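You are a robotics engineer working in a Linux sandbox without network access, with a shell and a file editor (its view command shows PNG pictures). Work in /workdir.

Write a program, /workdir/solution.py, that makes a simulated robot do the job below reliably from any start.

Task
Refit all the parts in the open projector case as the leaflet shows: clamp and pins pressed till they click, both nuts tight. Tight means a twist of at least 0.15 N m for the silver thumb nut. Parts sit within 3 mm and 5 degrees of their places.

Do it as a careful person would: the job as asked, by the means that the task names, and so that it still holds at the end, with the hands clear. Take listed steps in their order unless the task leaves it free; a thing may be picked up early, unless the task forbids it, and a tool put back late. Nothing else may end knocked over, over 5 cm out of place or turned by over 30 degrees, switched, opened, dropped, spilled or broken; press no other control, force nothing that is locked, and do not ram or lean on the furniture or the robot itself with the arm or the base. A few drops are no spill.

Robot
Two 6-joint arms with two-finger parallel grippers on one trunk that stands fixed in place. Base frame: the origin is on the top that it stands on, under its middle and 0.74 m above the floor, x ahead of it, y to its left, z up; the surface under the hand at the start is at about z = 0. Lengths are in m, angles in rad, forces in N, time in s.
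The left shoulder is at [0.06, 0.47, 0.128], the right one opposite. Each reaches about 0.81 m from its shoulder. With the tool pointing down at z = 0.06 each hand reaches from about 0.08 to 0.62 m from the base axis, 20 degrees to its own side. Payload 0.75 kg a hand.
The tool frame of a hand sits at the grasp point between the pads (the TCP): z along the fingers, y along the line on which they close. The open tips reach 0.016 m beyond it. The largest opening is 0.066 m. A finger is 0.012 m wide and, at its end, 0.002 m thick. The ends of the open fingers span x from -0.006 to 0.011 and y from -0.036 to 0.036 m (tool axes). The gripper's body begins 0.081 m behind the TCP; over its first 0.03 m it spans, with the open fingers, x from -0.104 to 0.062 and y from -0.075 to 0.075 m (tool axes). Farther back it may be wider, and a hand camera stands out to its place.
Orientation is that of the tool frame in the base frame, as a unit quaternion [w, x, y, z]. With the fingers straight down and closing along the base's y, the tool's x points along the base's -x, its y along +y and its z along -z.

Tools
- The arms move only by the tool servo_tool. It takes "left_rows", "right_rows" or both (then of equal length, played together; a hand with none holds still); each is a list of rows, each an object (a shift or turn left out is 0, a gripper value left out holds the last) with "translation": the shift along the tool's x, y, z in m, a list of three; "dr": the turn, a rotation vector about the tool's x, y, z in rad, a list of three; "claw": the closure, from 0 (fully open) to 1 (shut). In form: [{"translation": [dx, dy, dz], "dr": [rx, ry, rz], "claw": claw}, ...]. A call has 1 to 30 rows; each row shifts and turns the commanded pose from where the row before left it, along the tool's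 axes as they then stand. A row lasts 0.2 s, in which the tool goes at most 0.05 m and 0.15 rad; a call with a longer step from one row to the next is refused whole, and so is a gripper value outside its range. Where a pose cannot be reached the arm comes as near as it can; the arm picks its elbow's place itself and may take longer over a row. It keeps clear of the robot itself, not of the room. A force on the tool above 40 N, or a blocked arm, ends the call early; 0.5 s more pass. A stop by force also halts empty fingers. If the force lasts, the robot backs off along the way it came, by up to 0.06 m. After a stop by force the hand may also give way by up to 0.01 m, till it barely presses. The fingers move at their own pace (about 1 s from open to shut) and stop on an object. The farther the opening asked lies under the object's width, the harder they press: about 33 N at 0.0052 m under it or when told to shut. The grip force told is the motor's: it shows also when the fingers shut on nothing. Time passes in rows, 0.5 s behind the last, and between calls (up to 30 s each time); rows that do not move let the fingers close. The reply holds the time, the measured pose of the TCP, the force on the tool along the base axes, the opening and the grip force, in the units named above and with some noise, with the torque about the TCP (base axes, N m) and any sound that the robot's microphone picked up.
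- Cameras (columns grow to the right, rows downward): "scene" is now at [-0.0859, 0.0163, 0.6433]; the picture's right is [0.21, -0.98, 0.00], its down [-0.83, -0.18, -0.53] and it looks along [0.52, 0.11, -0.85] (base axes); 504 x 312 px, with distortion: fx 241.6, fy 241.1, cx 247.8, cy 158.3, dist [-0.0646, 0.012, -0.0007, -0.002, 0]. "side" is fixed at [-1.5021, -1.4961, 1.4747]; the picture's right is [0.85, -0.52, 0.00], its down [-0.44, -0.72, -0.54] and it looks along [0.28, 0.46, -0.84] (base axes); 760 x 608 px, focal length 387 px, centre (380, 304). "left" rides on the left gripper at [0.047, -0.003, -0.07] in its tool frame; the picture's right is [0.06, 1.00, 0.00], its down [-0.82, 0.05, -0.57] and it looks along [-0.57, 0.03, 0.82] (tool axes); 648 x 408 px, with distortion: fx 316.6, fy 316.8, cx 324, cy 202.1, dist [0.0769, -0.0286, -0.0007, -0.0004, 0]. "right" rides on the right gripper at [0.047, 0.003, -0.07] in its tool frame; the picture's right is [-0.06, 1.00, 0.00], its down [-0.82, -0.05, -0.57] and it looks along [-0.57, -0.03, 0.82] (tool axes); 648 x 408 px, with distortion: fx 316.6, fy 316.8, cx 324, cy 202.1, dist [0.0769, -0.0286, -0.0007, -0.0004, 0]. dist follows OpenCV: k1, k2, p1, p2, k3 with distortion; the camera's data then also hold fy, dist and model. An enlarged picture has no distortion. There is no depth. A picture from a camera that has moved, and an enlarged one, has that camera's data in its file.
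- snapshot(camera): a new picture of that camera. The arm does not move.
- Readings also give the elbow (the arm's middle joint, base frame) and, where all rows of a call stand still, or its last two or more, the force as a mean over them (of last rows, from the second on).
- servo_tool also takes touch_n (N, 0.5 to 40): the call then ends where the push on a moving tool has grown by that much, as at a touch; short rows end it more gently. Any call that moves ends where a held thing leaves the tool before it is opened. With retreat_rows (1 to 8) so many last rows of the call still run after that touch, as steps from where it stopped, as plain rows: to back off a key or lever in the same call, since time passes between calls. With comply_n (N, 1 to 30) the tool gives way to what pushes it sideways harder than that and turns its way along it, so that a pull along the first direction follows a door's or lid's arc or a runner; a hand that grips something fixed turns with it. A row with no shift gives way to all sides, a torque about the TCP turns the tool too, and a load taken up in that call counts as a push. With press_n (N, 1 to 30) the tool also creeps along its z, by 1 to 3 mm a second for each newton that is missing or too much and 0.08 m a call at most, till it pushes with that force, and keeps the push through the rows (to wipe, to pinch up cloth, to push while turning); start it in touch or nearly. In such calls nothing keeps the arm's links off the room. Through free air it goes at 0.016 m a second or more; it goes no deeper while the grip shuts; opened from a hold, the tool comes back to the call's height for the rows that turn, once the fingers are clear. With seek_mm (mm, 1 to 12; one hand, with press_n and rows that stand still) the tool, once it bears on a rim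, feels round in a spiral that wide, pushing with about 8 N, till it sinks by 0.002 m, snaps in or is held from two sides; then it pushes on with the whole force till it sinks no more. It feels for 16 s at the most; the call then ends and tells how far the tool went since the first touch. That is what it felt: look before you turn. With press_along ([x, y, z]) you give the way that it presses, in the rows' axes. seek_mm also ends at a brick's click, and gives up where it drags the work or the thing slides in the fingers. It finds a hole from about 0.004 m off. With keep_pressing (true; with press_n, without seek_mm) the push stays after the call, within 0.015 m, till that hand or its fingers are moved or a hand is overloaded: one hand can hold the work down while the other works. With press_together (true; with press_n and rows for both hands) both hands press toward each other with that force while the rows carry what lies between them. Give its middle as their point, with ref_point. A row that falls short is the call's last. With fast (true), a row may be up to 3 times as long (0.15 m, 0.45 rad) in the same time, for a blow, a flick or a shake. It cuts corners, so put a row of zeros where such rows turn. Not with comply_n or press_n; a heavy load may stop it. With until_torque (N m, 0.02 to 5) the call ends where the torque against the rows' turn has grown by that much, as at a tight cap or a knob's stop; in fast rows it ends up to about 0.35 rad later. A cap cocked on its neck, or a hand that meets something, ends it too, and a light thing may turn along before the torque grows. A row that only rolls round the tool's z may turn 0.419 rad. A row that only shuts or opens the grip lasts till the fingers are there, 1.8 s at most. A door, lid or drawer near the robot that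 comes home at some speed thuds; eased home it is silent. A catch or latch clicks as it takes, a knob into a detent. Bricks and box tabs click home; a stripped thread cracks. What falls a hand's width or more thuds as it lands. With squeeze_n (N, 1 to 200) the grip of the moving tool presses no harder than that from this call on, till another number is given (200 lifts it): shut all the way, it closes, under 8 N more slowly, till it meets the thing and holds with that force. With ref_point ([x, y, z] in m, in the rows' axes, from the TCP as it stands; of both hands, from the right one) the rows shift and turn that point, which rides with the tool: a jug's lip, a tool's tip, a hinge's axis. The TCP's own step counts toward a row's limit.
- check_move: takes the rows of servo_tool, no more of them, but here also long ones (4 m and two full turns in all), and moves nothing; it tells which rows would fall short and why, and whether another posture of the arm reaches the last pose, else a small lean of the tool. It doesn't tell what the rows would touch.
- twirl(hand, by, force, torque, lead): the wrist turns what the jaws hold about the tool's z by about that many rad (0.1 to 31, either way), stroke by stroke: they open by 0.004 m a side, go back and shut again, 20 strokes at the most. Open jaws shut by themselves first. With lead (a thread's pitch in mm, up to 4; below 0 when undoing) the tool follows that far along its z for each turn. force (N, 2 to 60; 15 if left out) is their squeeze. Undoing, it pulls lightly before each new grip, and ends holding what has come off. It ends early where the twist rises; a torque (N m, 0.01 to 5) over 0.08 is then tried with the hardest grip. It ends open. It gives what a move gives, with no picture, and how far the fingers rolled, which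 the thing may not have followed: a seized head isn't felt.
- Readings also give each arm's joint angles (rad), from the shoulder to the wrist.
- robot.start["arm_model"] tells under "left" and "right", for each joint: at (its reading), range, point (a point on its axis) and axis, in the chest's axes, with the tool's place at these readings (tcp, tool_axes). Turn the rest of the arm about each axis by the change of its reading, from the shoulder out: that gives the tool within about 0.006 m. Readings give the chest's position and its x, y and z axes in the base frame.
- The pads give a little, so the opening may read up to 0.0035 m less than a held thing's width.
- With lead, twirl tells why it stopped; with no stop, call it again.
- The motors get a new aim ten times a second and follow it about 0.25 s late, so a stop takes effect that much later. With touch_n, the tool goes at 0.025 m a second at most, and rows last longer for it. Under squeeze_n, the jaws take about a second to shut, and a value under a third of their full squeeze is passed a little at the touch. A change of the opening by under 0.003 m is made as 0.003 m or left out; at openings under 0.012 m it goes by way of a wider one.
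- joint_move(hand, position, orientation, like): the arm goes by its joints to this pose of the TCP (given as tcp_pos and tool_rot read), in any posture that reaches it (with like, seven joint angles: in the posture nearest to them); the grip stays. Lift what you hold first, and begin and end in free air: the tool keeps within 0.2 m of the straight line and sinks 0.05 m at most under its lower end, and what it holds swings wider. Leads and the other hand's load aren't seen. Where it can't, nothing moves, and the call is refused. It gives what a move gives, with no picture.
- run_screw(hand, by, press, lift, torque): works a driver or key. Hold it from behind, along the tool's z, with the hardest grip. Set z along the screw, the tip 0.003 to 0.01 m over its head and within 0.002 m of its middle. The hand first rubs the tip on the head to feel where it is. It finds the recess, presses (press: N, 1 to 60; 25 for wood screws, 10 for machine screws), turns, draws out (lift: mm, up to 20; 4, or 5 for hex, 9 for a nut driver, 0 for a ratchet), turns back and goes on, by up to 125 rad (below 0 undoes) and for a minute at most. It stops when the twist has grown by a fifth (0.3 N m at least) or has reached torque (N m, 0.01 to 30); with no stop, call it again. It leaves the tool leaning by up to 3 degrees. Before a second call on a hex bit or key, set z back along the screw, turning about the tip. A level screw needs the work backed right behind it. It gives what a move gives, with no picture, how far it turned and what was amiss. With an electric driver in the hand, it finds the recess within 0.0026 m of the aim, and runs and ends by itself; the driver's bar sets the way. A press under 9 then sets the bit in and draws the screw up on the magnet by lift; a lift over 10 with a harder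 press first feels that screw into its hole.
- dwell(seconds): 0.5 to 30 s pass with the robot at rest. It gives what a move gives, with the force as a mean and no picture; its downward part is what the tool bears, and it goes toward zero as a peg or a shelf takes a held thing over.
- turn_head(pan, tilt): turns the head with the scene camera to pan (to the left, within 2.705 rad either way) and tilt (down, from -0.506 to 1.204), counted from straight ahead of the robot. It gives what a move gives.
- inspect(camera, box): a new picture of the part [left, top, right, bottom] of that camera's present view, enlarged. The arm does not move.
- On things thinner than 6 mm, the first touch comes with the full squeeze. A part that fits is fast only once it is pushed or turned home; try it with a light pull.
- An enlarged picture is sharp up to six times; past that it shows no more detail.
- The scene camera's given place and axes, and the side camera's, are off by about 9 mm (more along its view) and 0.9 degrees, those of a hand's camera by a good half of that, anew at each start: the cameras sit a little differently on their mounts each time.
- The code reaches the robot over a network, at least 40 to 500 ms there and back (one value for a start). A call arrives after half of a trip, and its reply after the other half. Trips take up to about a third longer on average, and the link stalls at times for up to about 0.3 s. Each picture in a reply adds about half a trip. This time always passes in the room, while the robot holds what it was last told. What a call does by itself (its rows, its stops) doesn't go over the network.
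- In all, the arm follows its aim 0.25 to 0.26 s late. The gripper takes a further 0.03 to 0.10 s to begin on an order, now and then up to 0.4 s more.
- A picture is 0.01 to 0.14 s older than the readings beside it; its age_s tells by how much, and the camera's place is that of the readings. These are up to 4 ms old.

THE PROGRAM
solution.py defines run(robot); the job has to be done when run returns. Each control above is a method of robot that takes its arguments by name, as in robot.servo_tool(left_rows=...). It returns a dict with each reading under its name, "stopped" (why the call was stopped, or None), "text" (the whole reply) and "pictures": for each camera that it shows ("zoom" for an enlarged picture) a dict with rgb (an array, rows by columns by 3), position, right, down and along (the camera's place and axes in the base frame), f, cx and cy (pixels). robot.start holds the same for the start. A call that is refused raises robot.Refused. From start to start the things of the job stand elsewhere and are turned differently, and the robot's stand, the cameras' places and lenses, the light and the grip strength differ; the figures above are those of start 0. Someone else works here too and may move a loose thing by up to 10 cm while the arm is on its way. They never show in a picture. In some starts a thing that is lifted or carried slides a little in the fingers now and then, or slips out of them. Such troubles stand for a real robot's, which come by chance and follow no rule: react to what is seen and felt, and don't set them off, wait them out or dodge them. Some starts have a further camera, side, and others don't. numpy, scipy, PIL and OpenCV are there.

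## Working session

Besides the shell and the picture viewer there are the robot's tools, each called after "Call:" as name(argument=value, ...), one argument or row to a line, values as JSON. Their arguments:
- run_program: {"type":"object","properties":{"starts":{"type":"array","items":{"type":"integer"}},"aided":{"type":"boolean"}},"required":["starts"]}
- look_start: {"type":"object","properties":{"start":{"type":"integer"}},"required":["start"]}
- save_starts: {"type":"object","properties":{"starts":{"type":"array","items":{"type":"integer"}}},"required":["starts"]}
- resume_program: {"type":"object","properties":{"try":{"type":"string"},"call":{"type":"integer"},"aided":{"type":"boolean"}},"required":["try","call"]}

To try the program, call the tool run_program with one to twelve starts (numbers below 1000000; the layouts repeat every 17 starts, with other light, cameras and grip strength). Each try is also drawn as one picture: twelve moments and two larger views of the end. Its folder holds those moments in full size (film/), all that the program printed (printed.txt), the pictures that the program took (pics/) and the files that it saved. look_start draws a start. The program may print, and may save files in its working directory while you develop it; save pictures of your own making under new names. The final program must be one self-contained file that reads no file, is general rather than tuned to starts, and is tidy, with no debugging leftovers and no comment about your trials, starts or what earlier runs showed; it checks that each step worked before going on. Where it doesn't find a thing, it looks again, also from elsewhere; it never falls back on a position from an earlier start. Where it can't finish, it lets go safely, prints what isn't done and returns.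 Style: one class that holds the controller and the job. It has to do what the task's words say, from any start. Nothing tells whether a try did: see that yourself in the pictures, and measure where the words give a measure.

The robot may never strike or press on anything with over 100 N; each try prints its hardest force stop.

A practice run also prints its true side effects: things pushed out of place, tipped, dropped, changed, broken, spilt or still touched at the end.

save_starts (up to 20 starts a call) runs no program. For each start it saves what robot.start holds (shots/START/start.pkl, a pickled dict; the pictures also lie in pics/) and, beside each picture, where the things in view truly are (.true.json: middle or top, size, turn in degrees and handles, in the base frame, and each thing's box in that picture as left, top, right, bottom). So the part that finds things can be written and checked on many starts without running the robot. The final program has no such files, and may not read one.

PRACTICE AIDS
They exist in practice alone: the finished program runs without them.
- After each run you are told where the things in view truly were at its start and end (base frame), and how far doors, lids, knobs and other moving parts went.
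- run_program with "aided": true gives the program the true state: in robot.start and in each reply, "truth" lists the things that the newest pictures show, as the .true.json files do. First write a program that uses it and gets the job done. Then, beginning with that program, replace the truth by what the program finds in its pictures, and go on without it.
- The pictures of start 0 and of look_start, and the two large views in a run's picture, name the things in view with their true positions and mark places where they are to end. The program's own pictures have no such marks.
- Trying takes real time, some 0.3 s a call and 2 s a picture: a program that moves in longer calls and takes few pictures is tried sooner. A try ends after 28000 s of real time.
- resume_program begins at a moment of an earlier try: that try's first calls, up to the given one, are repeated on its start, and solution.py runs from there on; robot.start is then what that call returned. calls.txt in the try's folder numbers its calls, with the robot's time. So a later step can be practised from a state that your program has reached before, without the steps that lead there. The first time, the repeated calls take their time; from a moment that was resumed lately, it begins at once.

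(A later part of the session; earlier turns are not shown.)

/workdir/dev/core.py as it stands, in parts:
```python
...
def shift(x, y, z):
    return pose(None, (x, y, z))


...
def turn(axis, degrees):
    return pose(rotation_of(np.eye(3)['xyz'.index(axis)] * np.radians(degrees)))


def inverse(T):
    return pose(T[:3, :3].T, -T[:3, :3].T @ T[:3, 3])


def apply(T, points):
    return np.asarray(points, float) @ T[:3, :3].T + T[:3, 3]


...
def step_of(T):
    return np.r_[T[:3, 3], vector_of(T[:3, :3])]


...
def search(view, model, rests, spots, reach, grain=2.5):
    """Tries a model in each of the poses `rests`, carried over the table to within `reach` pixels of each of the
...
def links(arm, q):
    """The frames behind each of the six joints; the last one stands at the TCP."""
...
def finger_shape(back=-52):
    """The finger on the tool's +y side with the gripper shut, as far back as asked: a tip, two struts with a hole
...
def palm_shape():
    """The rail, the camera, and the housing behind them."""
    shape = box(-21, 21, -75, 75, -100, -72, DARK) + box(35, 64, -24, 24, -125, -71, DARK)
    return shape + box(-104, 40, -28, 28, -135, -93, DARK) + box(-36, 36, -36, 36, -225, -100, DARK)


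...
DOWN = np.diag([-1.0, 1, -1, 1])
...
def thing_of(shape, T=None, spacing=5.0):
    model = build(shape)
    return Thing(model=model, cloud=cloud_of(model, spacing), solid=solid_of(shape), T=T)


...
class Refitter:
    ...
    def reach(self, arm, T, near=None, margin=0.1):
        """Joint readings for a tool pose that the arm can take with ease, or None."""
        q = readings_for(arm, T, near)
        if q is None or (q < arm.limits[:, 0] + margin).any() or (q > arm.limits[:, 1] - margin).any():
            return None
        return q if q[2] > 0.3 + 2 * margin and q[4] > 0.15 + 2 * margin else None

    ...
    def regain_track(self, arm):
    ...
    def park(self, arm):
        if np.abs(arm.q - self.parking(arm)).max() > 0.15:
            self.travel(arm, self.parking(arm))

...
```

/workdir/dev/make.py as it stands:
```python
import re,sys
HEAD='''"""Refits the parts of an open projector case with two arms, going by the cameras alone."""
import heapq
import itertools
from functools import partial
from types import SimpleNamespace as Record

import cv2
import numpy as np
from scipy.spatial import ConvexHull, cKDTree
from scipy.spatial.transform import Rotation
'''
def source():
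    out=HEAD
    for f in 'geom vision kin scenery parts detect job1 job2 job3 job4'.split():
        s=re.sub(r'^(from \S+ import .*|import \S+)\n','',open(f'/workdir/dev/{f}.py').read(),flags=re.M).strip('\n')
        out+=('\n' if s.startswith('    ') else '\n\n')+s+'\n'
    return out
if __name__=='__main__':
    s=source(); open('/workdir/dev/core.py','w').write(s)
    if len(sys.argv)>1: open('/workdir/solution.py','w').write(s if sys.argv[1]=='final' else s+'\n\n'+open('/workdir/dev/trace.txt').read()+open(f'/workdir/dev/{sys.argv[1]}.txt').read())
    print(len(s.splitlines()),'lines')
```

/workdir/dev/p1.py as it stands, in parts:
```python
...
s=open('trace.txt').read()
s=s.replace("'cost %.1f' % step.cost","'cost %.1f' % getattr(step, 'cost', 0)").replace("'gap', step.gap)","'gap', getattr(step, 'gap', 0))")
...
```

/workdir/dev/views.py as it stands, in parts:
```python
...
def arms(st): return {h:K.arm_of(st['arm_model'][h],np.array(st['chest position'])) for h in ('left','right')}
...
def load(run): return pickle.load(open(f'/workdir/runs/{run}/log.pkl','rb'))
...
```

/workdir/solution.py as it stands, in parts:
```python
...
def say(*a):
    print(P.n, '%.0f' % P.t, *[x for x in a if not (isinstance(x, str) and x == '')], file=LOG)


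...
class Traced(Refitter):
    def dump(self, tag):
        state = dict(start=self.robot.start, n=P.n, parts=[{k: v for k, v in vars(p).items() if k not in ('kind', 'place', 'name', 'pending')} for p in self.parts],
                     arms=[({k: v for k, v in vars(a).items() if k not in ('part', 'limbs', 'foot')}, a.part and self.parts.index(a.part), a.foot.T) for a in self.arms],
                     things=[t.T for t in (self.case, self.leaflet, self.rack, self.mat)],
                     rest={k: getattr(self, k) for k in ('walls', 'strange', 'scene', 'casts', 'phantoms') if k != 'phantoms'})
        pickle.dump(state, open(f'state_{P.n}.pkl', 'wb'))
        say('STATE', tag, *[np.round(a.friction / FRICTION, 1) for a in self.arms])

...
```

```bash
cd /workdir/dev; python - <<'E'
import numpy as np
np.set_printoptions(precision=2,suppress=True,linewidth=200)
L=[l.split() for l in open('/workdir/runs/023_start7/joints.txt')]
R=np.array([[float(x) for x in l[1:]] for l in L if l[0]=='True' and len(l)==19])
print(len(R))
for i in range(50,80): print(i, R[i,6:12], 'cmd-q', np.round(R[i,:6]-R[i,6:12],3).tolist(), R[i,12:15])
E
```

```text
144
50 [ 1.5   0.28  1.7  -0.05  1.1  -0.14] cmd-q [0.004, -0.032, -0.009, 0.005, 0.004, 0.004] [ 1.   1.9 -4.2]
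51 [ 0.11 -0.46  1.77 -0.05  1.77  0.06] cmd-q [-0.01, -0.012, -0.006, 0.002, 0.008, -0.005] [3.6 0.9 0.9]
52 [0.56 0.79 0.95 0.05 1.   2.82] cmd-q [0.004, -0.015, -0.0, -0.0, -0.007, 0.003] [-7.6 -5.1  0.3]
53 [0.58 0.83 0.93 0.04 0.96 2.84] cmd-q [0.004, -0.009, -0.004, -0.004, -0.01, 0.004] [-6.4 -4.3  0.9]
54 [0.58 0.83 0.92 0.04 0.95 2.84] cmd-q [0.003, -0.012, -0.006, -0.002, -0.005, 0.003] [-7.8 -5.1  0.5]
55 [0.58 0.88 0.88 0.03 0.95 2.85] cmd-q [0.0, -0.016, 0.004, 0.005, -0.011, -0.006] [-6.8 -4.2  0. ]
56 [0.58 0.9  0.87 0.04 0.94 2.84] cmd-q [-0.004, -0.018, 0.008, 0.002, -0.01, -0.007] [-7.3 -5.4  0.3]
57 [0.58 0.88 0.73 0.04 1.1  2.85] cmd-q [-0.005, -0.059, 0.027, -0.002, -0.018, 0.004] [11.1  7.9 -0.3]
58 [ 1.51  0.55  1.31 -0.08  1.62 -0.11] cmd-q [0.005, -0.038, 0.007, 0.004, 0.006, -0.006] [ 1.7  6.8 -1.8]
59 [ 1.51  0.61  1.34 -0.07  1.55 -0.11] cmd-q [0.005, 0.013, 0.01, 0.004, -0.027, 0.004] [-0.2 -0.3  2. ]
60 [ 1.51  0.61  1.34 -0.07  1.55 -0.11] cmd-q [0.005, 0.025, 0.015, -0.003, -0.049, 0.006] [0.7 0.2 0.8]
61 [ 1.51  0.61  1.34 -0.07  1.55 -0.11] cmd-q [0.006, 0.035, 0.019, -0.007, -0.07, 0.009] [-0.2 -1.6  0.7]
62 [ 1.51  0.61  1.34 -0.07  1.55 -0.11] cmd-q [0.006, 0.046, 0.022, -0.01, -0.091, 0.011] [ 0.4 -1.5  0.4]
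63 [ 1.51  0.61  1.34 -0.07  1.55 -0.11] cmd-q [0.006, 0.057, 0.025, -0.014, -0.111, 0.013] [ 0.2 -1.7  1.7]
64 [ 1.51  0.61  1.34 -0.07  1.55 -0.11] cmd-q [0.006, 0.08, 0.036, -0.017, -0.152, 0.015] [-0.1 -1.9  1.4]
65 [ 1.51  0.57  1.2  -0.08  1.73 -0.12] cmd-q [0.006, 0.012, 0.098, -0.014, -0.18, 0.016] [-0.5  1.8 -2.4]
66 [ 0.13 -0.35  1.57 -0.1   1.85  0.07] cmd-q [-0.019, -0.077, 0.272, 0.033, -0.23, 0.003] [4.5 1.  3.3]
67 [ 0.11 -0.47  1.79 -0.06  1.78  0.06] cmd-q [-0.018, -0.054, 0.246, 0.034, -0.233, -0.012] [3.8 0.  3.3]
68 [ 0.7   0.98  0.81 -0.06  0.51 -0.04] cmd-q [0.01, 0.091, -0.029, 0.018, -0.125, -0.007] [-7.3 -6.2  0.9]
69 [ 0.72  1.1   0.63 -0.06  0.51 -0.04] cmd-q [0.01, 0.109, -0.079, 0.005, -0.088, 0.006] [-9.6 -9.3  1.1]
70 [ 0.72  1.11  0.58 -0.06  0.54 -0.04] cmd-q [0.01, 0.107, -0.079, -0.005, -0.085, 0.013] [-0.8 -1.   1.8]
71 [ 0.83  1.11  0.6  -0.2   0.56  0.14] cmd-q [0.012, 0.065, -0.044, -0.037, -0.103, 0.048] [ 0.3 -2.2 -3. ]
72 [ 0.83  1.12  0.39 -0.15  0.72  0.08] cmd-q [0.01, 0.03, 0.074, -0.032, -0.162, 0.043] [-5.6 -8.   0.1]
73 [ 0.13 -0.32  1.51 -0.11  1.87  0.08] cmd-q [-0.019, -0.084, 0.283, 0.035, -0.232, 0.006] [4.4 0.8 2.6]
74 [ 0.11 -0.48  1.8  -0.05  1.78  0.08] cmd-q [-0.018, -0.053, 0.248, 0.031, -0.234, -0.017] [4.3 0.4 4.5]
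75 [ 0.69  0.98  0.82 -0.05  0.49 -0.06] cmd-q [0.015, 0.091, -0.036, 0.003, -0.113, 0.01] [-5.3 -4.7  2.4]
76 [ 0.72  1.1   0.62 -0.06  0.52 -0.04] cmd-q [0.012, 0.111, -0.082, -0.01, -0.086, 0.022] [-10.3  -8.4   0.7]
77 [ 0.72  1.12  0.56 -0.08  0.56 -0.02] cmd-q [0.008, 0.099, -0.063, -0.004, -0.096, 0.013] [0.5 0.2 1.1]
78 [ 0.72  1.12  0.53 -0.07  0.57 -0.03] cmd-q [0.012, 0.065, -0.026, -0.006, -0.113, 0.013] [-4.6 -3.7 -1.6]
79 [ 0.72  1.11  0.6  -0.08  0.52 -0.03] cmd-q [0.007, 0.104, -0.061, 0.001, -0.082, 0.009] [2.3 3.1 3.9]
```

```bash
cd /workdir/runs/023_start7; ls | head -30 | tr '\n' ' '; sed -n 874,882p calls.txt | cut -c1-400; grep -n "^87[5-9] \|^102[6-9] " trace.txt | cut -c1-330; grep -h "^[0-9]* [0-9]*   \. " /workdir/runs/02[0-3]*/trace.txt | sed 's/.* g [0-9.]* *//' | sort | uniq -c | sort -rn | cut -c1-220 | head -20
```

```text
calls.txt film film.png joints.txt ov pics printed.txt solution.py state_1017.pkl state_1093.pkl state_1119.pkl state_1146.pkl state_1173.pkl state_1200.pkl state_121.pkl state_1227.pkl state_1253.pkl state_1280.pkl state_1300.pkl state_1320.pkl state_134.pkl state_1340.pkl state_1360.pkl state_1380.pkl state_1400.pkl state_157.pkl state_189.pkl state_204.pkl state_231.pkl state_244.pkl 874 1163.2 s inspect
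875 1163.4 s inspect
876 1165.2 s servo_tool
877 1166.0 s servo_tool
878 1167.0 s servo_tool
879 1168.0 s servo_tool
880 1169.0 s servo_tool
881 1170.0 s servo_tool
882 1171.0 s servo_tool
1130:875 1163 load 0.75 [-0.  0. -0.] [-0.  -0.1 -0. ]
1131:876 1165   . servo r 7 [ 99.9 -42.   41.5] F [-0.2 -0.3  2. ] gap 34.3 g 33.1
1132:876 1165   miss [  0.9   2.4 -11.2] deg 0.4
1133:877 1166   . servo r 3 [ 99.8 -41.9  40.8] F [0.7 0.2 0.8] gap 34.3 g 32.7
1134:877 1166   miss [  1.    2.3 -10.6] deg 0.5
1135:878 1167   . servo r 3 [ 99.7 -42.1  40.2] F [-0.2 -1.6  0.7] gap 34.3 g 33.2
1136:878 1167   miss [  1.1   2.5 -10. ] deg 0.6
1137:879 1168   . servo r 3 [ 99.7 -42.1  40. ] F [ 0.4 -1.5  0.4] gap 34.3 g 32.4
1138:879 1168   miss [ 1.1  2.5 -9.8] deg 0.6
1282:1026 1377   . servo r 27 [575.9  73.6  53.3] F [-4.7 -6.2 -1. ] gap 0.0 g 25.7
1283:1027 1379   . servo r 6 [577.7  82.9 113.2] F [-0.2  0.1  0.1] gap 0.0 g 25.7
1284:1027 1379   miss [ -0.6 -12.8 -24.6] deg 2.6
1285:1027 1379 LOOK ROUND, missing ['main board']
1286:1028 1380   . servo r 24 [580.1  76.  104.6] F [-0.8  0.  -2.7] gap 0.0 g 25.7
  10633 
     29 {'heard': 'snap'}
      7 stopped in row 5 (left hand): the torque grew by the amount asked; the commanded pose is now the measured one
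      4 stopped in row 3 (left hand): the torque grew by the amount asked; the commanded pose is now the measured one
      3 stopped in row 4 (left hand): the torque grew by the amount asked; the commanded pose is now the measured one
      2 stopped in row 5 (left hand): the held thing left the tool; the commanded pose is now the measured one
      1 stopped in row 8 (left hand): the torque grew by the amount asked; the commanded pose is now the measured one
      1 stopped in row 7 (left hand): the torque grew by the amount asked; the commanded pose is now the measured one
      1 stopped in row 7 (left hand): the held thing left the tool; the commanded pose is now the measured one {'heard': 'thud'}
      1 stopped in row 6 (left hand): the held thing left the tool; the commanded pose is now the measured one
      1 stopped in row 15 (left hand): the held thing left the tool; the commanded pose is now the measured one
      1 stopped in row 12 (right hand): the force on the tool passed its limit at 59 N (the readings are from after the stop); the commanded pose is now the measured one
      1 stopped in row 12 (left hand): the torque grew by the amount asked; the commanded pose is now the measured one
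      1 stopped in row 10 (left hand): the torque grew by the amount asked; the commanded pose is now the measured one
      1 stopped in row 1 (left hand): the held thing left the tool; the commanded pose is now the measured one
```

```bash
cd /workdir/dev; grep -n "def pole_shape" -A14 scenery.py; grep -n "def link_shapes" -A22 scenery.py; grep -n "def palm_shape" -A16 scenery.py; cat parts.py
```

```text
200:def pole_shape():
201-    leaning = np.eye(4)
202-    leaning[0, 2] = -0.24
203-    return rod(54, 0, 24, DARK, sides=12) + moved(rod(24, 24, 540, DARK, sides=12), leaning)
186:def link_shapes(arm):
187-    """The shapes that turn with an arm's first three joints."""
188-    upper = box(-24, 24, -48, 48, 0, 45, DARK) + box(-14, 14, -14, 14, 45, arm.upper[2], DARK)
189-    upper += box(-22, arm.upper[0] + 24, -46, 46, arm.upper[2] - 24, arm.upper[2] + 24, DARK)
190-    fore = box(-24, 24, -46, 46, -24, 50, DARK) + box(-24, 24, -26, 26, 50, arm.fore + 20, DARK)
191-    return [box(-26, 26, -48, 48, -50, 22, DARK), upper, fore]
192-
193-
194-def foot_shape():
195-    """An arm's foot, about its first axis."""
196-    shape = moved(rod(106, 0, 22, DARK, sides=8), turn('z', 22.5)) + rod(72, 22, 80, DARK, sides=12)
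197-    return shape + box(-190, -70, -52, 52, 0, 70, DARK)
198-
199-
200-def pole_shape():
201-    leaning = np.eye(4)
202-    leaning[0, 2] = -0.24
203-    return rod(54, 0, 24, DARK, sides=12) + moved(rod(24, 24, 540, DARK, sides=12), leaning)
180:def palm_shape():
181-    """The rail, the camera, and the housing behind them."""
182-    shape = box(-21, 21, -75, 75, -100, -72, DARK) + box(35, 64, -24, 24, -125, -71, DARK)
183-    return shape + box(-104, 40, -28, 28, -135, -93, DARK) + box(-36, 36, -36, 36, -225, -100, DARK)
184-
185-
186-def link_shapes(arm):
187-    """The shapes that turn with an arm's first three joints."""
188-    upper = box(-24, 24, -48, 48, 0, 45, DARK) + box(-14, 14, -14, 14, 45, arm.upper[2], DARK)
189-    upper += box(-22, arm.upper[0] + 24, -46, 46, arm.upper[2] - 24, arm.upper[2] + 24, DARK)
190-    fore = box(-24, 24, -46, 46, -24, 50, DARK) + box(-24, 24, -26, 26, 50, arm.fore + 20, DARK)
191-    return [box(-26, 26, -48, 48, -50, 22, DARK), upper, fore]
192-
193-
194-def foot_shape():
195-    """An arm's foot, about its first axis."""
196-    shape = moved(rod(106, 0, 22, DARK, sides=8), turn('z', 22.5)) + rod(72, 22, 80, DARK, sides=12)
from scenery import *


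# ---------------------------------------------------------------- solids, for keeping things apart

def solid_of(shape):
    """The convex hulls of a shape's pieces, as (low corner, high corner, planes)."""
    hulls = [ConvexHull(corners) for corners, _, _ in shape]
    return [(hull.min_bound, hull.max_bound, np.unique(hull.equations.round(5), axis=0)) for hull in hulls]


def distance(solid, points, most):
    """How far points, given in a solid's frame, stay out of it; `most` at the most."""
    for low, high, planes in solid:
        near = points[((points > low - most) & (points < high + most)).all(1)]
        if len(near):
            most = min(most, (near @ planes[:, :3].T + planes[:, 3]).max(1).min())
    return most


def thinned(points, spacing):
    return points[np.unique(np.floor(points / spacing) @ (1e8, 1e4, 1), return_index=True)[1]]


def cloud_of(model, spacing):
    """Points all over a model's surface."""
    points = [model.corners, model.points[model.sharp]]
    for face, normal in zip(model.faces, model.normals):
        corners = model.corners[face]
        if normal.any():
            along = unit(corners[1] - corners[0])
            axes = np.array([along, np.cross(normal, along)])
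            flat = ((corners - corners[0]) @ axes.T).astype(np.float32)
            grid = itertools.product(*(np.arange(a + spacing / 2, b, spacing) for a, b in zip(flat.min(0), flat.max(0))))
            points += [[corners[0] + p @ axes] for p in grid if cv2.pointPolygonTest(flat, p, False) > 0]
    points = np.concatenate(points)
    return np.r_[thinned(points, spacing / 2), thinned(model.corners, spacing / 4)]


# ---------------------------------------------------------------- what there is to know of each part

X, Y, Z = np.eye(3)
SIDES = (-Z, X, -X, Y, -Y, Z)


class Thing(Record):
    """A record that is equal only to itself."""
    __eq__, __ne__, __hash__ = object.__eq__, object.__ne__, object.__hash__


def lying(model, down):
    """The pose in which a model rests on the table with about this direction down."""
    planes = ConvexHull(model.corners).equations
    plane = planes[(planes[:, :3] @ unit(down)).argmax()]
    axis = np.cross(plane[:3], -Z)
    axis = unit(axis) if np.linalg.norm(axis) > 1e-6 else X
    return pose(rotation_of(axis * np.arccos(np.clip(-plane[2], -1, 1))), (0, 0, -plane[3]))


def symmetries_of(middle, **folds):
    """The turns about its middle that leave a part looking the same."""
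    turns = [[turn(axis, 360 * k / fold) for k in range(fold)] for axis, fold in folds.items()]
    return [shift(*middle) @ np.linalg.multi_dot([np.eye(4), np.eye(4), *each]) @ shift(*-middle)
            for each in itertools.product(*turns)]


def kind_of(shape, cue, downs, grips, entry, **folds):
    """A kind of part. `cue` is its most telling colour; `downs` are the directions that may point down as it lies,
    the usual one first; `entry` is how deep it goes into its guides. A grip is (middle, closing direction, width,
    how far the fingertips pass the middle, drawback)."""
    model = build(shape, 0.7)
    return Thing(model=model, cue=model.palette[cue], rests=[lying(model, down) for down in downs], grips=grips,
                  entry=entry, symmetries=symmetries_of(model.middle, **folds), cloud=cloud_of(model, 3.0),
                  solid=solid_of(shape), grain=min(2.5, model.radius / 12),
                  round=folds.get('z', 1) > 4, grasps={}, fixing=None)


def flat_grips(width, length, height, depth=5):
    """Grips for a plate: by its faces along the top, and across its edges for when it has fallen over."""
    grips = [((0, y, height - 6), X, width, depth, abs(y) / 30) for y in (0, -16, 16)]
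    past = width / 2 - 1
    return grips + [((0, y, height / 2), Z, height, past, 1) for y in (-14, 14)] + [((0, 0, 16), Y, length, past, 2)]


def catalogue():
    """The parts in the leaflet's order, each (name, kind, place in the case)."""
    def plate(*colours):
        return kind_of(plate_shape(*colours), 0, (-Z, X, Y), flat_grips(6, 58, 52), 22, z=2, x=2)

    funnel = kind_of(funnel_shape(), 1, (-Z, X, (-1, 0, -0.1), (0, 1, 0.2), (0, -1, 0.2), (-0.2, 0, 1)),
                     [((0, 0, 32), X, 44, 5, 0), ((18, 0, 34), Y, 51, 5, 2), ((0, 0, 4), Y, 52, 2, 3)], 10)
    lamp = kind_of(lamp_shape(), 0, SIDES, [((0, 0, 34), Y, 52, 5, 0), ((0, 0, 16), Y, 52, 5, 1),
                                            ((0, 0, 44), X, 29, 2, 1), ((0, 0, 25), Z, 50, 5, 2)], 12)
    barrel = kind_of(barrel_shape(), 0, (-Z, X, -X, Z, Y, -Y), [((0, y, 29), axis, 46, 7, abs(y + 42) / 20 + cost)
                     for y in (-42, -25, -62) for axis, cost in ((X, 0), (Z, 1))], 18)
    mirror = kind_of(mirror_shape(), 0, (-Z, X, -X, Y), flat_grips(6, 72, 52)[:-1], 22, x=2)
    clamp = kind_of(clamp_shape(), 0, (Y, -Z, Z, X), [((x, 0, 57), Y, 16, 3, abs(x) / 15) for x in (0, -16, 16)]
                    + [((27.5, 0, z), X, 5, 4, 0) for z in (14, 32)] + [((27.5, 0, 16), Y, 16, 4, 1)]
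                    + [((x, 0, 56.6), Z, 9, 4, 0.5) for x in (0, 14)], 12, z=2)
    fan = kind_of(fan_shape(), 0, (-Z, X), [((0, 0, 34), Y, 50, 5, 0), ((0, 16, 43), X, 15, 4, 0.5),
                                            ((0, 0, 14), Y, 50, 5, 1)], 18, z=2, x=4)
    sieve = kind_of(filter_shape(), 0, (-Z, X, Y), flat_grips(8, 52, 50), 20, z=2, x=2)
    power = kind_of(power_shape(), 0, ((-1, 0, -0.2), (1, 0, -0.3), -Z, (-1, -0.5, 0.3), (1, 0.5, 0.2)),
                    [((0, y, 46), X, 4, 5, abs(y) / 30) for y in (0, -17, 17)]
                    + [((0, y, 26), Z, 52, 3, 0.5) for y in (0, -17, 17)]
                    + [((0, 0, z), Y, 58, 3, 1) for z in (12, 24)] + [((0, 0, 9), X, 8, 4, 1)], 16)
    speaker = kind_of(speaker_shape(), 0, (-Z, Z, X), [((0, 0, 15.5), X, 36, 4, 0), ((0, 0, 6), X, 36, 3, 1),
                                                       ((0, 0, 12), Z, 23, 5, 2)], 9, z=24)
    board = kind_of(board_shape(), 0, (-Z, (0, 0.8, 0.7), (0.4, 0, 1), Z),
                    [((0, 0, 11), Y, 24, 4, 0), ((0, 0, 11), X, 24, 4, 0.3), ((30, 0, 1), Y, 52, 3, 3),
                     ((39, 14, 1), Z, 2, 4, 3)], 7, z=2)
    pin = kind_of(pin_shape(), 0, (X, Z), [((0, 0, 8), X, 13.4, 4, 0), ((0, 0, -8.5), X, 4.6, 4.5, 0.5),
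                                           ((0, 0, 2.5), Z, 25, 3, 4)], 10, z=24)
    cover = kind_of(cover_shape(), 0, (-Z, (0, 0.3, 1)), [((x, 0, 11), Y, 10, 5, abs(x) / 15) for x in (0, -18, 18)]
                    + [((x, 48, 1.2), Z, 2.5, 5, 3) for x in (-25, 25)] + [((0, 0, 11), X, 59, 4, 4)], 15, z=2)
    nut = kind_of(nut_shape(), 0, (-Z, Z, X), [((0, 0, 11), X, 24.4, 3.5, 0), ((0, 0, 8), Z, 16, 5, 2)], 13, z=24)
    clamp.fixing, pin.fixing, nut.fixing = 'click', 'click', 'thread'
    parts = [('funnel', funnel, -87, 55, 0, 0), ('lamp block', lamp, -133, 55, 0, 0),
             ('blue lens', plate((44, 72, 130)), -45, 55, 0, 0), ('red glass', plate((160, 40, 29)), -21, 55, 0, 0),
             ('green panel', plate((48, 110, 52), (38, 36, 30)), 3, 55, 0, 0),
             ('yellow lens', plate((185, 138, 22)), 27, 55, 0, 0), ('lens barrel', barrel, 100, -22, 0, 0),
             ('mirror', mirror, 100, 55, 0, 45), ('clamp', clamp, 100, -75, 0, 0), ('fan', fan, -112, -18, 0, 0),
             ('filter', sieve, -145, -18, 0, 0), ('power board', power, -5, -94, 0, 90),
             ('first speaker', speaker, -131, -85, 0, 0), ('second speaker', speaker, -78, -85, 0, 0),
             ('main board', board, -5, -46, 19.8, 0), ('first pin', pin, -41, -46, 21.6, 0),
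             ('second pin', pin, 31, -46, 21.6, 0), ('cover', cover, -9, 55, 53, 0),
             ('first nut', nut, -9, 8, 55.5, 0), ('second nut', nut, -9, 102, 55.5, 0)]
    return [Thing(name=name, kind=kind, place=shift(x, y, z) @ turn('z', yaw), T=None, done=False, pending=None)
            for name, kind, x, y, z, yaw in parts]
```

```bash
cd /workdir/dev; cat > e3.txt <<'E'
RESUME = None


def main(job):
    arm = job.arms[1]
    job.regain_track(arm)
    def probe(qs, tag):
        Ts = [arm.command] + [links(arm, np.array(q))[5] if len(q) == 6 else q for q in qs]
        rows = [{'translation': (s[:3] / 1000).tolist(), 'dr': s[3:].tolist()} for a, b in zip(Ts, Ts[1:]) for s in [step_of(inverse(a) @ b)]]
        try:
            r = P.real.check_move(right_rows=rows)
            say(tag, Ts[-1][:3, 3], {k: v for k, v in r.items() if k not in ('pictures', 'truth')})
        except Exception as e:
            say(tag, repr(e))
    q = np.array([1.51, 0.55, 1.31, -0.08, 1.62, -0.11])
    H = links(arm, q)[5]
    probe([H], 'hover')
    probe([H] + [shift(0, 0, -d) @ H for d in (20, 30, 40, 50, 60)], 'down')
    probe([shift(0, 0, 0) @ H, shift(0, 0, -60) @ H, H], 'down up')
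    probe([shift(700, 0, 0) @ H], 'far')
    for x in (120, 140, 160):
        G = shift(x - H[0, 3], 0, 0) @ H
        probe([G] + [shift(0, 0, -d) @ G for d in (40, 60, 70)], 'x %d' % x)
E
python make.py e3
```

```text
2359 lines
```

Call:
run_program(
  starts=[7],
  aided=true,
)

```text
start 7: the program ran to its end; ended at 2 s after 8 calls; force stops 0; side effects: none; picture: runs/024_start7/film.png
truly, at the start (base frame, m): open projector case middle [0.368, 0.262, 0.038], turned -88.0 degrees; blue fresnel lens middle [0.247, 0.514, 0.034], turned -89.0 degrees; red heat glass middle [0.245, 0.602, 0.034], turned -89.0 degrees; green picture panel middle [0.247, 0.47, 0.034], turned -89.0 degrees; yellow fresnel lens middle [0.246, 0.558, 0.034], turned -89.0 degrees; orange folding mirror middle [0.333, 0.515, 0.034], turned -89.0 degrees; white air filter middle [0.331, 0.603, 0.033], turned -89.0 degrees; cooling fan middle [0.599, 0.578, 0.025], turned -178.0 degrees; brown power board middle [0.467, 0.586, 0.01], turned 14.0 degrees; finned lamp block middle [0.145, 0.627, 0.025], turned 11.0 degrees; light funnel middle [0.603, 0.665, 0.024], turned 149.0 degrees; lens barrel middle [0.266, 0.015, 0.035], turned -162.0 degrees; optics cover middle [0.432, -0.018, 0.01], turned -91.0 degrees; green main board middle [0.647, 0.012, 0.009], turned 57.0 degrees; round speaker middle [0.608, -0.113, 0.012], turned -159.0 degrees; round speaker middle [0.463, -0.135, 0.012], turned -14.0 degrees
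truly, at the end (base frame, m): open projector case middle [0.368, 0.262, 0.038], turned -88.0 degrees; blue fresnel lens middle [0.247, 0.514, 0.034], turned -89.0 degrees; red heat glass middle [0.245, 0.602, 0.034], turned -89.0 degrees; green picture panel middle [0.247, 0.47, 0.034], turned -89.0 degrees; yellow fresnel lens middle [0.246, 0.558, 0.034], turned -89.0 degrees; orange folding mirror middle [0.333, 0.515, 0.034], turned -89.0 degrees; white air filter middle [0.331, 0.603, 0.033], turned -89.0 degrees; cooling fan middle [0.599, 0.578, 0.025], turned -178.0 degrees; brown power board middle [0.467, 0.586, 0.01], turned 14.0 degrees; finned lamp block middle [0.145, 0.627, 0.025], turned 11.0 degrees; light funnel middle [0.603, 0.665, 0.024], turned 149.0 degrees; lens barrel middle [0.266, 0.015, 0.035], turned -162.0 degrees; optics cover middle [0.432, -0.018, 0.01], turned -91.0 degrees; green main board middle [0.647, 0.012, 0.009], turned 57.0 degrees; round speaker middle [0.608, -0.113, 0.012], turned -159.0 degrees; round speaker middle [0.463, -0.135, 0.012], turned -14.0 degrees
```

```bash
cd /workdir/runs/024_start7; cut -c1-900 trace.txt
```

```text
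1 2   . joint r [ 395.8 -470.5  203.4] F [4.  0.2 2.2] gap 65.9 g 0.1
1 2 hover [102.1 -42.7  79.5] {'stopped': None, 'text': 'every row is in reach', 'every row is in reach': ''}
1 2 down [102.1 -42.7  19.5] {'stopped': None, 'text': "right hand would fall short: row 5, 6 (row 5: the arm would meet the robot's body; short by 0.011 m and 0.0 rad; no clear posture reaches the last pose from here; it does with the tool turned by [-0.017, 0.244, -0.087] rad about the base axes)", 'right hand would fall short': "row 5, 6 (row 5: the arm would meet the robot's body; short by 0.011 m and 0.0 rad; no clear posture reaches the last pose from here; it does with the tool turned by [-0.017, 0.244, -0.087] rad about the base axes)"}
1 2 down up [102.1 -42.7  79.5] {'stopped': None, 'text': "right hand would fall short: row 2 (row 2: the arm would meet the robot's body; short by 0.018 m and 0.0 rad; another posture of the arm reaches the last pose)", 'right hand would fall short': "row 2 (row 2: the arm would meet the robot's body; short by 0.018 m and 0.0 rad; another posture of the arm reaches the last pose)"}
1 2 far [802.1 -42.7  79.5] {'stopped': None, 'text': 'right hand would fall short: row 1 (row 1: the arm is stretched; short by 0.342 m and 0.942 rad; no clear posture reaches the last pose from here)', 'right hand would fall short': 'row 1 (row 1: the arm is stretched; short by 0.342 m and 0.942 rad; no clear posture reaches the last pose from here)'}
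1 2 x 120 [120.  -42.7   9.5] {'stopped': None, 'text': 'every row is in reach', 'every row is in reach': ''}
1 2 x 140 [140.  -42.7   9.5] {'stopped': None, 'text': 'every row is in reach', 'every row is in reach': ''}
1 2 x 160 [160.  -42.7   9.5] {'stopped': None, 'text': 'every row is in reach', 'every row is in reach': ''}
1 2 STATE end [1. 1. 1. 1. 1. 1.] [1. 1. 1. 1. 1. 1.]
```

```bash
cd /workdir/dev; cat > t50.py <<'E'
import numpy as np,glob
np.set_printoptions(precision=3,suppress=True,linewidth=200)
allr=[]
for f in sorted(glob.glob('/workdir/runs/02[0-3]_start*/joints.txt')):
    L=[l.split() for l in open(f)]
    for side in ('False','True'):
        R=np.array([[float(x) for x in l[1:]] for l in L if l[0]==side and len(l)==19])
        if not len(R): continue
        d=R[:,:6]-R[:,6:12]
        free=np.abs(R[:,14])<6
        bad=np.where((np.abs(d)>(0.04,0.075,0.05,0.06,0.06,0.06)).any(1)&free)[0]
        print(f.split('/')[-2],side[0],len(R),len(bad),bad[:6], R[bad[0],6:12] if len(bad) else '', d[bad[0]] if len(bad) else '')
        if len(bad)<3: allr.append(d[free])
d=np.concatenate(allr)
print(np.percentile(d,[0,0.1,1,50,99,99.9,100],axis=0))
E
python t50.py
```

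```text
020_start11 F 555 3 [179 183 445] [ 1.164  0.892  0.568 -0.004  1.674  2.903] [ 0.004  0.014 -0.061  0.002  0.026  0.009]
020_start11 T 91 8 [83 84 85 86 87 88] [ 1.517  0.694  1.196 -0.048  1.609 -0.032] [-0.005  0.026  0.032  0.009 -0.074 -0.008]
020_start12 F 236 0 []  
020_start12 T 13 0 []  
020_start13 F 473 0 []  
020_start13 T 127 8 [119 120 121 122 123 124] [ 1.557  0.654  1.266 -0.192  1.552 -0.438] [ 0.001  0.02   0.032  0.    -0.069  0.012]
020_start14 F 441 0 []  
020_start14 T 24 0 []  
020_start15 F 476 0 []  
020_start15 T 98 0 []  
020_start16 F 559 0 []  
020_start16 T 71 0 []  
021_start15 F 141 3 [27 28 29] [ 0.841  0.966  0.718  0.261  1.122 -0.624] [-0.008  0.006 -0.056  0.003  0.028 -0.002]
021_start15 T 45 0 []  
022_start15 F 1 0 []  
022_start15 T 18 2 [16 17] [ 0.901 -0.591  2.782  0.033  0.258 -0.041] [ 0.004 -0.137  0.036 -0.054  0.15   0.054]
023_start1 F 536 0 []  
023_start1 T 92 0 []  
023_start2 F 1107 0 []  
023_start2 T 121 0 []  
023_start3 F 463 0 []  
023_start3 T 172 3 [125 135 171] [ 1.334  0.88   0.585 -0.398  1.601 -1.863] [ 0.002 -0.073  0.061 -0.002 -0.034  0.013]
023_start4 F 484 0 []  
023_start4 T 117 2 [ 95 108] [ 0.875  0.158  2.052  1.064  0.511 -1.567] [ 0.019  0.002 -0.014  0.063 -0.003 -0.054]
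023_start5 F 728 0 []  
023_start5 T 245 0 []  
023_start7 F 412 2 [358 362] [ 1.467  0.68   1.046  0.041  1.455 -0.049] [ 0.007  0.013 -0.054 -0.006  0.019  0.001]
023_start7 T 144 42 [61 62 63 64 65 66] [ 1.513  0.614  1.341 -0.073  1.547 -0.112] [ 0.006  0.035  0.019 -0.007 -0.07   0.009]
[[-0.019 -0.137 -0.055 -0.061 -0.039 -0.054]
 [-0.015 -0.056 -0.049 -0.025 -0.027 -0.036]
 [-0.01  -0.041 -0.033 -0.01  -0.02  -0.016]
 [ 0.    -0.007 -0.006  0.001  0.     0.001]
 [ 0.015  0.008  0.016  0.02   0.018  0.017]
 [ 0.029  0.026  0.026  0.036  0.023  0.028]
 [ 0.033  0.033  0.04   0.063  0.15   0.054]]
```

```bash
cd /workdir/dev; cat > e3.txt <<'E'
RESUME = None


def main(job):
    out = []
    for arm in job.arms:
        job.regain_track(arm)
    for arm in job.arms[::-1]:
        job.park(arm)
    rng = np.random.default_rng(0)
    for arm in job.arms:
        n = 0
        while n < 220:
            T = shift(rng.uniform(50, 200), rng.uniform(-330, 330) * rng.choice([0.3, 1]), rng.uniform(10, 200)) @ turn('z', rng.uniform(0, 360)) @ turn('y', rng.uniform(0, 55)) @ turn('z', rng.uniform(0, 360)) @ DOWN
            q = job.reach(arm, T, margin=0.1)
            G = shift(110, 0, 30) @ T
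            g = job.reach(arm, G, margin=0.1)
            if q is None or g is None:
                continue
            n += 1
            qs = [arm.q + (g - arm.q) * s for s in np.linspace(0, 1, 13)[1:]]
            Ts = [arm.command] + [links(arm, p)[5] for p in qs] + [shift(110 * s, 0, 30 * s) @ T for s in np.linspace(1, 0, 12)[1:]]
            rows = [{'translation': (s[:3] / 1000).tolist(), 'dr': s[3:].tolist()} for a, b in zip(Ts, Ts[1:]) for s in [step_of(inverse(a) @ b)]]
            try:
                r = P.real.check_move(**{arm.hand + '_rows': rows})
                out.append((arm.hand, Ts[1:], r['text']))
            except Exception as e:
                say(repr(e))
    pickle.dump((out, P.start['arm_model'], P.start['chest position']), open('probe.pkl', 'wb'))
E
python make.py e3
```

```text
2359 lines
```

Call:
run_program(
  starts=[7],
  aided=true,
)

```text
start 7: the program ran to its end; ended at 47 s after 444 calls; force stops 0; side effects: none; picture: runs/025_start7/film.png
truly, at the start (base frame, m): open projector case middle [0.368, 0.262, 0.038], turned -88.0 degrees; blue fresnel lens middle [0.247, 0.514, 0.034], turned -89.0 degrees; red heat glass middle [0.245, 0.602, 0.034], turned -89.0 degrees; green picture panel middle [0.247, 0.47, 0.034], turned -89.0 degrees; yellow fresnel lens middle [0.246, 0.558, 0.034], turned -89.0 degrees; orange folding mirror middle [0.333, 0.515, 0.034], turned -89.0 degrees; white air filter middle [0.331, 0.603, 0.033], turned -89.0 degrees; cooling fan middle [0.599, 0.578, 0.025], turned -178.0 degrees; brown power board middle [0.467, 0.586, 0.01], turned 14.0 degrees; finned lamp block middle [0.145, 0.627, 0.025], turned 11.0 degrees; light funnel middle [0.603, 0.665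, 0.024], turned 149.0 degrees; lens barrel middle [0.266, 0.015, 0.035], turned -162.0 degrees; optics cover middle [0.432, -0.018, 0.01], turned -91.0 degrees; green main board middle [0.647, 0.012, 0.009], turned 57.0 degrees; round speaker middle [0.608, -0.113, 0.012], turned -159.0 degrees; round speaker middle [0.463, -0.135, 0.012], turned -14.0 degrees
truly, at the end (base frame, m): open projector case middle [0.368, 0.262, 0.038], turned -88.0 degrees; blue fresnel lens middle [0.247, 0.514, 0.034], turned -89.0 degrees; red heat glass middle [0.245, 0.602, 0.034], turned -89.0 degrees; green picture panel middle [0.247, 0.47, 0.034], turned -89.0 degrees; yellow fresnel lens middle [0.246, 0.558, 0.034], turned -89.0 degrees; orange folding mirror middle [0.333, 0.515, 0.034], turned -89.0 degrees; white air filter middle [0.331, 0.603, 0.033], turned -89.0 degrees; cooling fan middle [0.599, 0.578, 0.025], turned -178.0 degrees; brown power board middle [0.467, 0.586, 0.01], turned 14.0 degrees; finned lamp block middle [0.145, 0.627, 0.025], turned 11.0 degrees; light funnel middle [0.603, 0.665, 0.024], turned 149.0 degrees; lens barrel middle [0.266, 0.015, 0.035], turned -162.0 degrees; optics cover middle [0.432, -0.018, 0.01], turned -91.0 degrees; green main board middle [0.647, 0.012, 0.009], turned 57.0 degrees; round speaker middle [0.608, -0.113, 0.012], turned -159.0 degrees; round speaker middle [0.463, -0.135, 0.012], turned -14.0 degrees
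```

```bash
cd /workdir/dev; cat > t51.py <<'E'
import pickle,re,collections
from core import *
np.set_printoptions(precision=1,suppress=True,linewidth=200)
out,model,chest=pickle.load(open('/workdir/runs/025_start7/probe.pkl','rb'))
print(collections.Counter((h,re.sub(r'[-\d.]+','#',t.split('(')[1].split(';')[0]) if '(' in t else t) for h,_,t in out))
palm=thing_of(palm_shape(),spacing=5); fing=thing_of(finger_shape(),spacing=3)
fc=fing.cloud+(0,33,0); hand=np.r_[palm.cloud,fc,fc*(1,-1,1)]
rows=[]
for h,Ts,t in out:
    m=re.search(r'\(row (\d+): the arm would meet the robot',t)
    if m:
        k=int(m.group(1))-1
        s=float(re.search(r'short by ([\d.]+)',t).group(1))*1000
        if k<12: continue
        p=apply(Ts[k],hand); r=np.hypot(p[:,0],p[:,1]); 
        p2=apply(Ts[k-1],hand)
        print(h,k,Ts[k][:3,3],'short',s,'nearest',p[r.argmin()],'r %.0f'%r.min(),'local',hand[r.argmin()], 'prev r %.0f'%np.hypot(p2[:,0],p2[:,1]).min())
    elif 'every' in t:
        p=apply(Ts[-1],hand); r=np.hypot(p[:,0],p[:,1]); rows.append((r.min(),*p[r.argmin()],*hand[r.argmin()]))
rows=np.array(sorted(rows)); print(rows[:14])
E
python t51.py | cut -c1-170 | head -70
```

```text
Counter({('left', 'every row is in reach'): 190, ('right', 'every row is in reach'): 184, ('right', "row #: the arm would meet the robot's body"): 35, ('left', "row #: th
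left 18 [94.3 43.4 23.9] short 4.0 nearest [ 19.4   4.1 118.4] r 20 local [ -21.  -75. -100.] prev r 30
left 20 [ 91.8 -18.5  23.6] short 4.0 nearest [ 32.6 -21.6 111.6] r 39 local [-21. -75. -72.] prev r 48
left 19 [101.2  33.7  49.9] short 6.0 nearest [  6.5   8.9 111.5] r 11 local [ 21.  -75.  -85.5] prev r 17
left 16 [123.9  15.6 179.9] short 5.0 nearest [  0.2  -0.6 241. ] r 1 local [ -31.5   -9.5 -135. ] prev r 1
left 18 [101.1 -50.2 130. ] short 11.0 nearest [ -0.    0.9 206.8] r 1 local [   8.5   20.5 -135. ] prev r 2
left 20 [ 95.5  51.  117.3] short 4.0 nearest [  1.4  -0.5 147.7] r 1 local [  1.5 -75.  -82.5] prev r 2
left 22 [141.6 -23.2 197.3] short 5.0 nearest [  0.5  -1.3 325.8] r 1 local [ -21.5   36.  -187.5] prev r 1
left 19 [124.4  14.7  20.8] short 12.0 nearest [ 1.6  3.1 92.1] r 4 local [  64.  -24. -125.] prev r 12
left 19 [142.9 321.9  97.1] short 8.0 nearest [130.8 287.5 108.5] r 316 local [-1.7 34.4 16.5] prev r 320
left 15 [122.4 -85.1  92.6] short 8.0 nearest [ -1.3  -0.4 176.6] r 1 local [  36.   -13.5 -167.5] prev r 1
left 21 [ 79.5 -74.2 185.5] short 12.0 nearest [ -0.6  -0.1 208.8] r 1 local [-56.5  24.5 -93. ] prev r 2
left 13 [152.8 -33.7  89.9] short 6.0 nearest [  3.1 -11.5 200.7] r 12 local [  36.   -36.  -180.5] prev r 14
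left 21 [ 67.4 -46.3  25.3] short 13.0 nearest [ 36.1 -13.8  72.9] r 39 local [-18.7  55.2 -30. ] prev r 48
left 20 [  73.  -174.   180.9] short 6.0 nearest [  1.7  -1.4 302.1] r 2 local [ -36.   -31.5 -217.5] prev r 1
left 22 [66.  30.9 80.3] short 9.0 nearest [ -0.1   0.4 151.2] r 0 local [-21.  -68.5 -72. ] prev r 3
left 21 [ 67.8 -54.9  28.6] short 8.0 nearest [  3.5 -24.5 166.1] r 25 local [ -70.5  -28.  -135. ] prev r 26
left 19 [85.4 61.9 82.2] short 10.0 nearest [ -0.3  -1.4 160.3] r 1 local [  42.5   -3.5 -125. ] prev r 1
left 22 [ 114.2 -141.    45.6] short 8.0 nearest [15.8 -7.3 93.3] r 17 local [-104.   28. -135.] prev r 26
left 22 [ 79.7  65.1 111.1] short 10.0 nearest [  0.3   2.1 183.9] r 2 local [-21.  -75.  -97.5] prev r 7
left 21 [104.4 -11.2  89.8] short 9.0 nearest [ -0.6   1.1 145.4] r 1 local [ -8.5 -75.  -92.5] prev r 6
left 20 [122.3 -97.3 104.3] short 4.0 nearest [  0.9   0.3 174.2] r 1 local [-104.    10.5 -135. ] prev r 8
left 21 [110.1  59.8  83.6] short 8.0 nearest [  1.7   4.  189.8] r 4 local [ -84.5   28.  -135. ] prev r 5
left 17 [109.6  50.   76.7] short 10.0 nearest [ -0.3  -0.7 148. ] r 1 local [-104.    16.5  -93. ] prev r 3
left 19 [119.4 -37.4  31. ] short 8.0 nearest [ 20.8 -10.3 103.4] r 23 local [  -8.5  -75.  -100. ] prev r 32
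left 19 [150.6 -66.9 124.2] short 5.0 nearest [ -1.7   0.5 207.3] r 2 local [   6.5  -36.  -182.5] prev r 2
left 22 [89.3 77.2 75.2] short 10.0 nearest [ -0.6   1.  184.4] r 1 local [-104.     0.5 -122.5] prev r 6
left 16 [135.7  28.3  81.5] short 5.0 nearest [ -1.2   0.6 181.6] r 1 local [ -13.5  -36.  -167.5] prev r 1
left 22 [86.4 -4.2 97.3] short 6.0 nearest [  0.7   2.2 218. ] r 2 local [  18.5   36.  -142.5] prev r 1
left 21 [127.   58.9  25.2] short 4.0 nearest [  0.3  -0.6 149.6] r 1 local [  36.    21.5 -182.5] prev r 1
right 21 [111.5 -13.5  27.2] short 4.0 nearest [27.6 23.6 80.5] r 36 local [-21. -75. -72.] prev r 44
right 22 [ 56.9 -34.1  76.1] short 11.0 nearest [  3.5 -13.2 136. ] r 14 local [-26.7  58.8 -52. ] prev r 18
right 22 [ 70.3  43.4 155.1] short 9.0 nearest [  0.1  -0.2 229.3] r 0 local [  -8.5  -47.5 -100. ] prev r 1
right 15 [154.5 -29.2  76.5] short 12.0 nearest [ -0.1  -0.6 156.4] r 1 local [  -8.5  -36.  -172.5] prev r 0
right 21 [81.4 34.5 58. ] short 9.0 nearest [  0.6  -1.3 125.4] r 1 local [  36.    32.5 -100. ] prev r 1
right 17 [128.3 -43.3  91.9] short 6.0 nearest [  0.2   0.8 197.7] r 1 local [-104.   -22.5 -135. ] prev r 8
right 16 [123.3  18.2 158.5] short 4.0 nearest [ -1.2   0.6 291. ] r 1 local [  36.   -23.5 -177.5] prev r 0
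right 21 [ 82.6 -66.   42.9] short 5.0 nearest [  0.5   0.7 214.5] r 1 local [ -18.5  -36.  -197.5] prev r 1
right 21 [162.1  71.7  36.9] short 14.0 nearest [ 20.6  13.3 111.9] r 25 local [-104.    -4.5 -135. ] prev r 33
right 19 [ 95.8 -80.2  46. ] short 12.0 nearest [  0.5 -10.7 125.7] r 11 local [-104.  -28.  -93.] prev r 14
right 21 [ 92.3 -10.8  22.9] short 4.0 nearest [ 36.5 -26.4 111.8] r 45 local [ 21. -75. -72.] prev r 53
right 18 [152.7 -10.1 107.8] short 8.0 nearest [  1.2   1.  161.2] r 2 local [-104.    10.5 -122.5] prev r 5
right 21 [ 73.3 -80.2  28.2] short 8.0 nearest [28.4 -9.  89.3] r 30 local [ -3.5  75.  -72. ] prev r 39
right 17 [181.1 -47.5  60.7] short 10.0 nearest [ 16.5  -2.9 211.9] r 17 local [ -36.     5.5 -225. ] prev r 27
right 21 [74.1 52.6 37.4] short 11.0 nearest [  1.1   0.2 170.9] r 1 local [-104.    -9.5 -122.5] prev r 1
right 21 [ 85.5 -50.1  42. ] short 13.0 nearest [  6.6   3.5 234.3] r 7 local [  36.    36.  -208.5] prev r 16
right 15 [135.5 176.9  34.8] short 7.0 nearest [ 20.8  28.1 165.6] r 35 local [ -36.    22.5 -225. ] prev r 41
right 21 [ 78.4  -0.6 144.5] short 5.0 nearest [ -0.3  -1.1 236.1] r 1 local [-76.5   9.5 -93. ] prev r 0
right 12 [166.3  58.9  82.6] short 5.0 nearest [ -0.1  -1.  222.7] r 1 local [   1.5  -16.5 -225. ] prev r 1
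right 21 [74.2 53.8 97. ] short 10.0 nearest [  1.3   0.4 189.6] r 1 local [-86.5  24.5 -93. ] prev r 1
right 21 [ 80.6  65.5 175.8] short 9.0 nearest [  1.1  -0.7 265.8] r 1 local [ -21.5   10.5 -135. ] prev r 1
right 22 [ 191.3 -307.1   24.5] short 8.0 nearest [ 153.5 -284.7  112.7] r 323 local [ 64.  24. -71.] prev r 328
right 20 [88.1  8.4 31.6] short 6.0 nearest [ 32.  -13.1  88.7] r 35 local [-26.7  58.8 -52. ] prev r 44
right 22 [ 158.3 -307.4   75. ] short 4.0 nearest [  75.5 -250.8  138.4] r 262 local [-21.  -75.  -89.5] prev r 265
right 17 [107.6 -61.1 138.3] short 12.0 nearest [  0.6  -1.5 193. ] r 2 local [-96.5   4.5 -93. ] prev r 1
right 22 [170.4 -31.2  15.7] short 6.0 nearest [36.6 26.7 37. ] r 45 local [-104.    28.  -100.5] prev r 53
right 18 [99.4 29.8 53.2] short 8.0 nearest [ -0.2   0.  188.2] r 0 local [-104.     0.5 -135. ] prev r 9
right 22 [ 52.3 -33.3  71.4] short 8.0 nearest [ 11.6   0.7 200.4] r 12 local [-104.     1.5  -93. ] prev r 22
right 17 [ 143.7 -114.2  102.3] short 12.0 nearest [ 10.9  -6.9 124.7] r 13 local [-104.   -24.5 -135. ] prev r 21
right 21 [124.5  39.4 141.6] short 4.0 nearest [ -0.4  -0.9 190.5] r 1 local [  62.5   -8.5 -125. ] prev r 0
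right 22 [ 60.4 -35.5  51.9] short 12.0 nearest [  8.  -10.3 149.9] r 13 local [  21.   -50.5 -100. ] prev r 18
right 19 [ 88.6 -25.5  34.1] short 6.0 nearest [ 34.8   2.9 119.2] r 35 local [ 11.5  75.  -72. ] prev r 45
right 19 [170.2 -48.3  25.4] short 12.0 nearest [11.8  2.1 72.4] r 12 local [-104.   28. -135.] prev r 22
right 21 [142.1  11.6  85.6] short 6.0 nearest [  4.4  -6.2 196.8] r 8 local [  36.   -36.  -170.5] prev r 12
[[   0.1    0.1    0.   241.   -11.5  -61.   -72. ]
 [   0.2   -0.2   -0.1  202.9   35.    -8.5 -117.5]
 [   0.2   -0.2   -0.2  222.6  -25.2  -54.3  -47.8]
 [   0.3   -0.3   -0.   166.9 -104.   -28.   -99.5]
 [   0.4    0.4    0.   276.2  -18.5  -36.  -187.5]
 [   0.4   -0.3    0.3  299.1   37.5   28.  -135. ]
```

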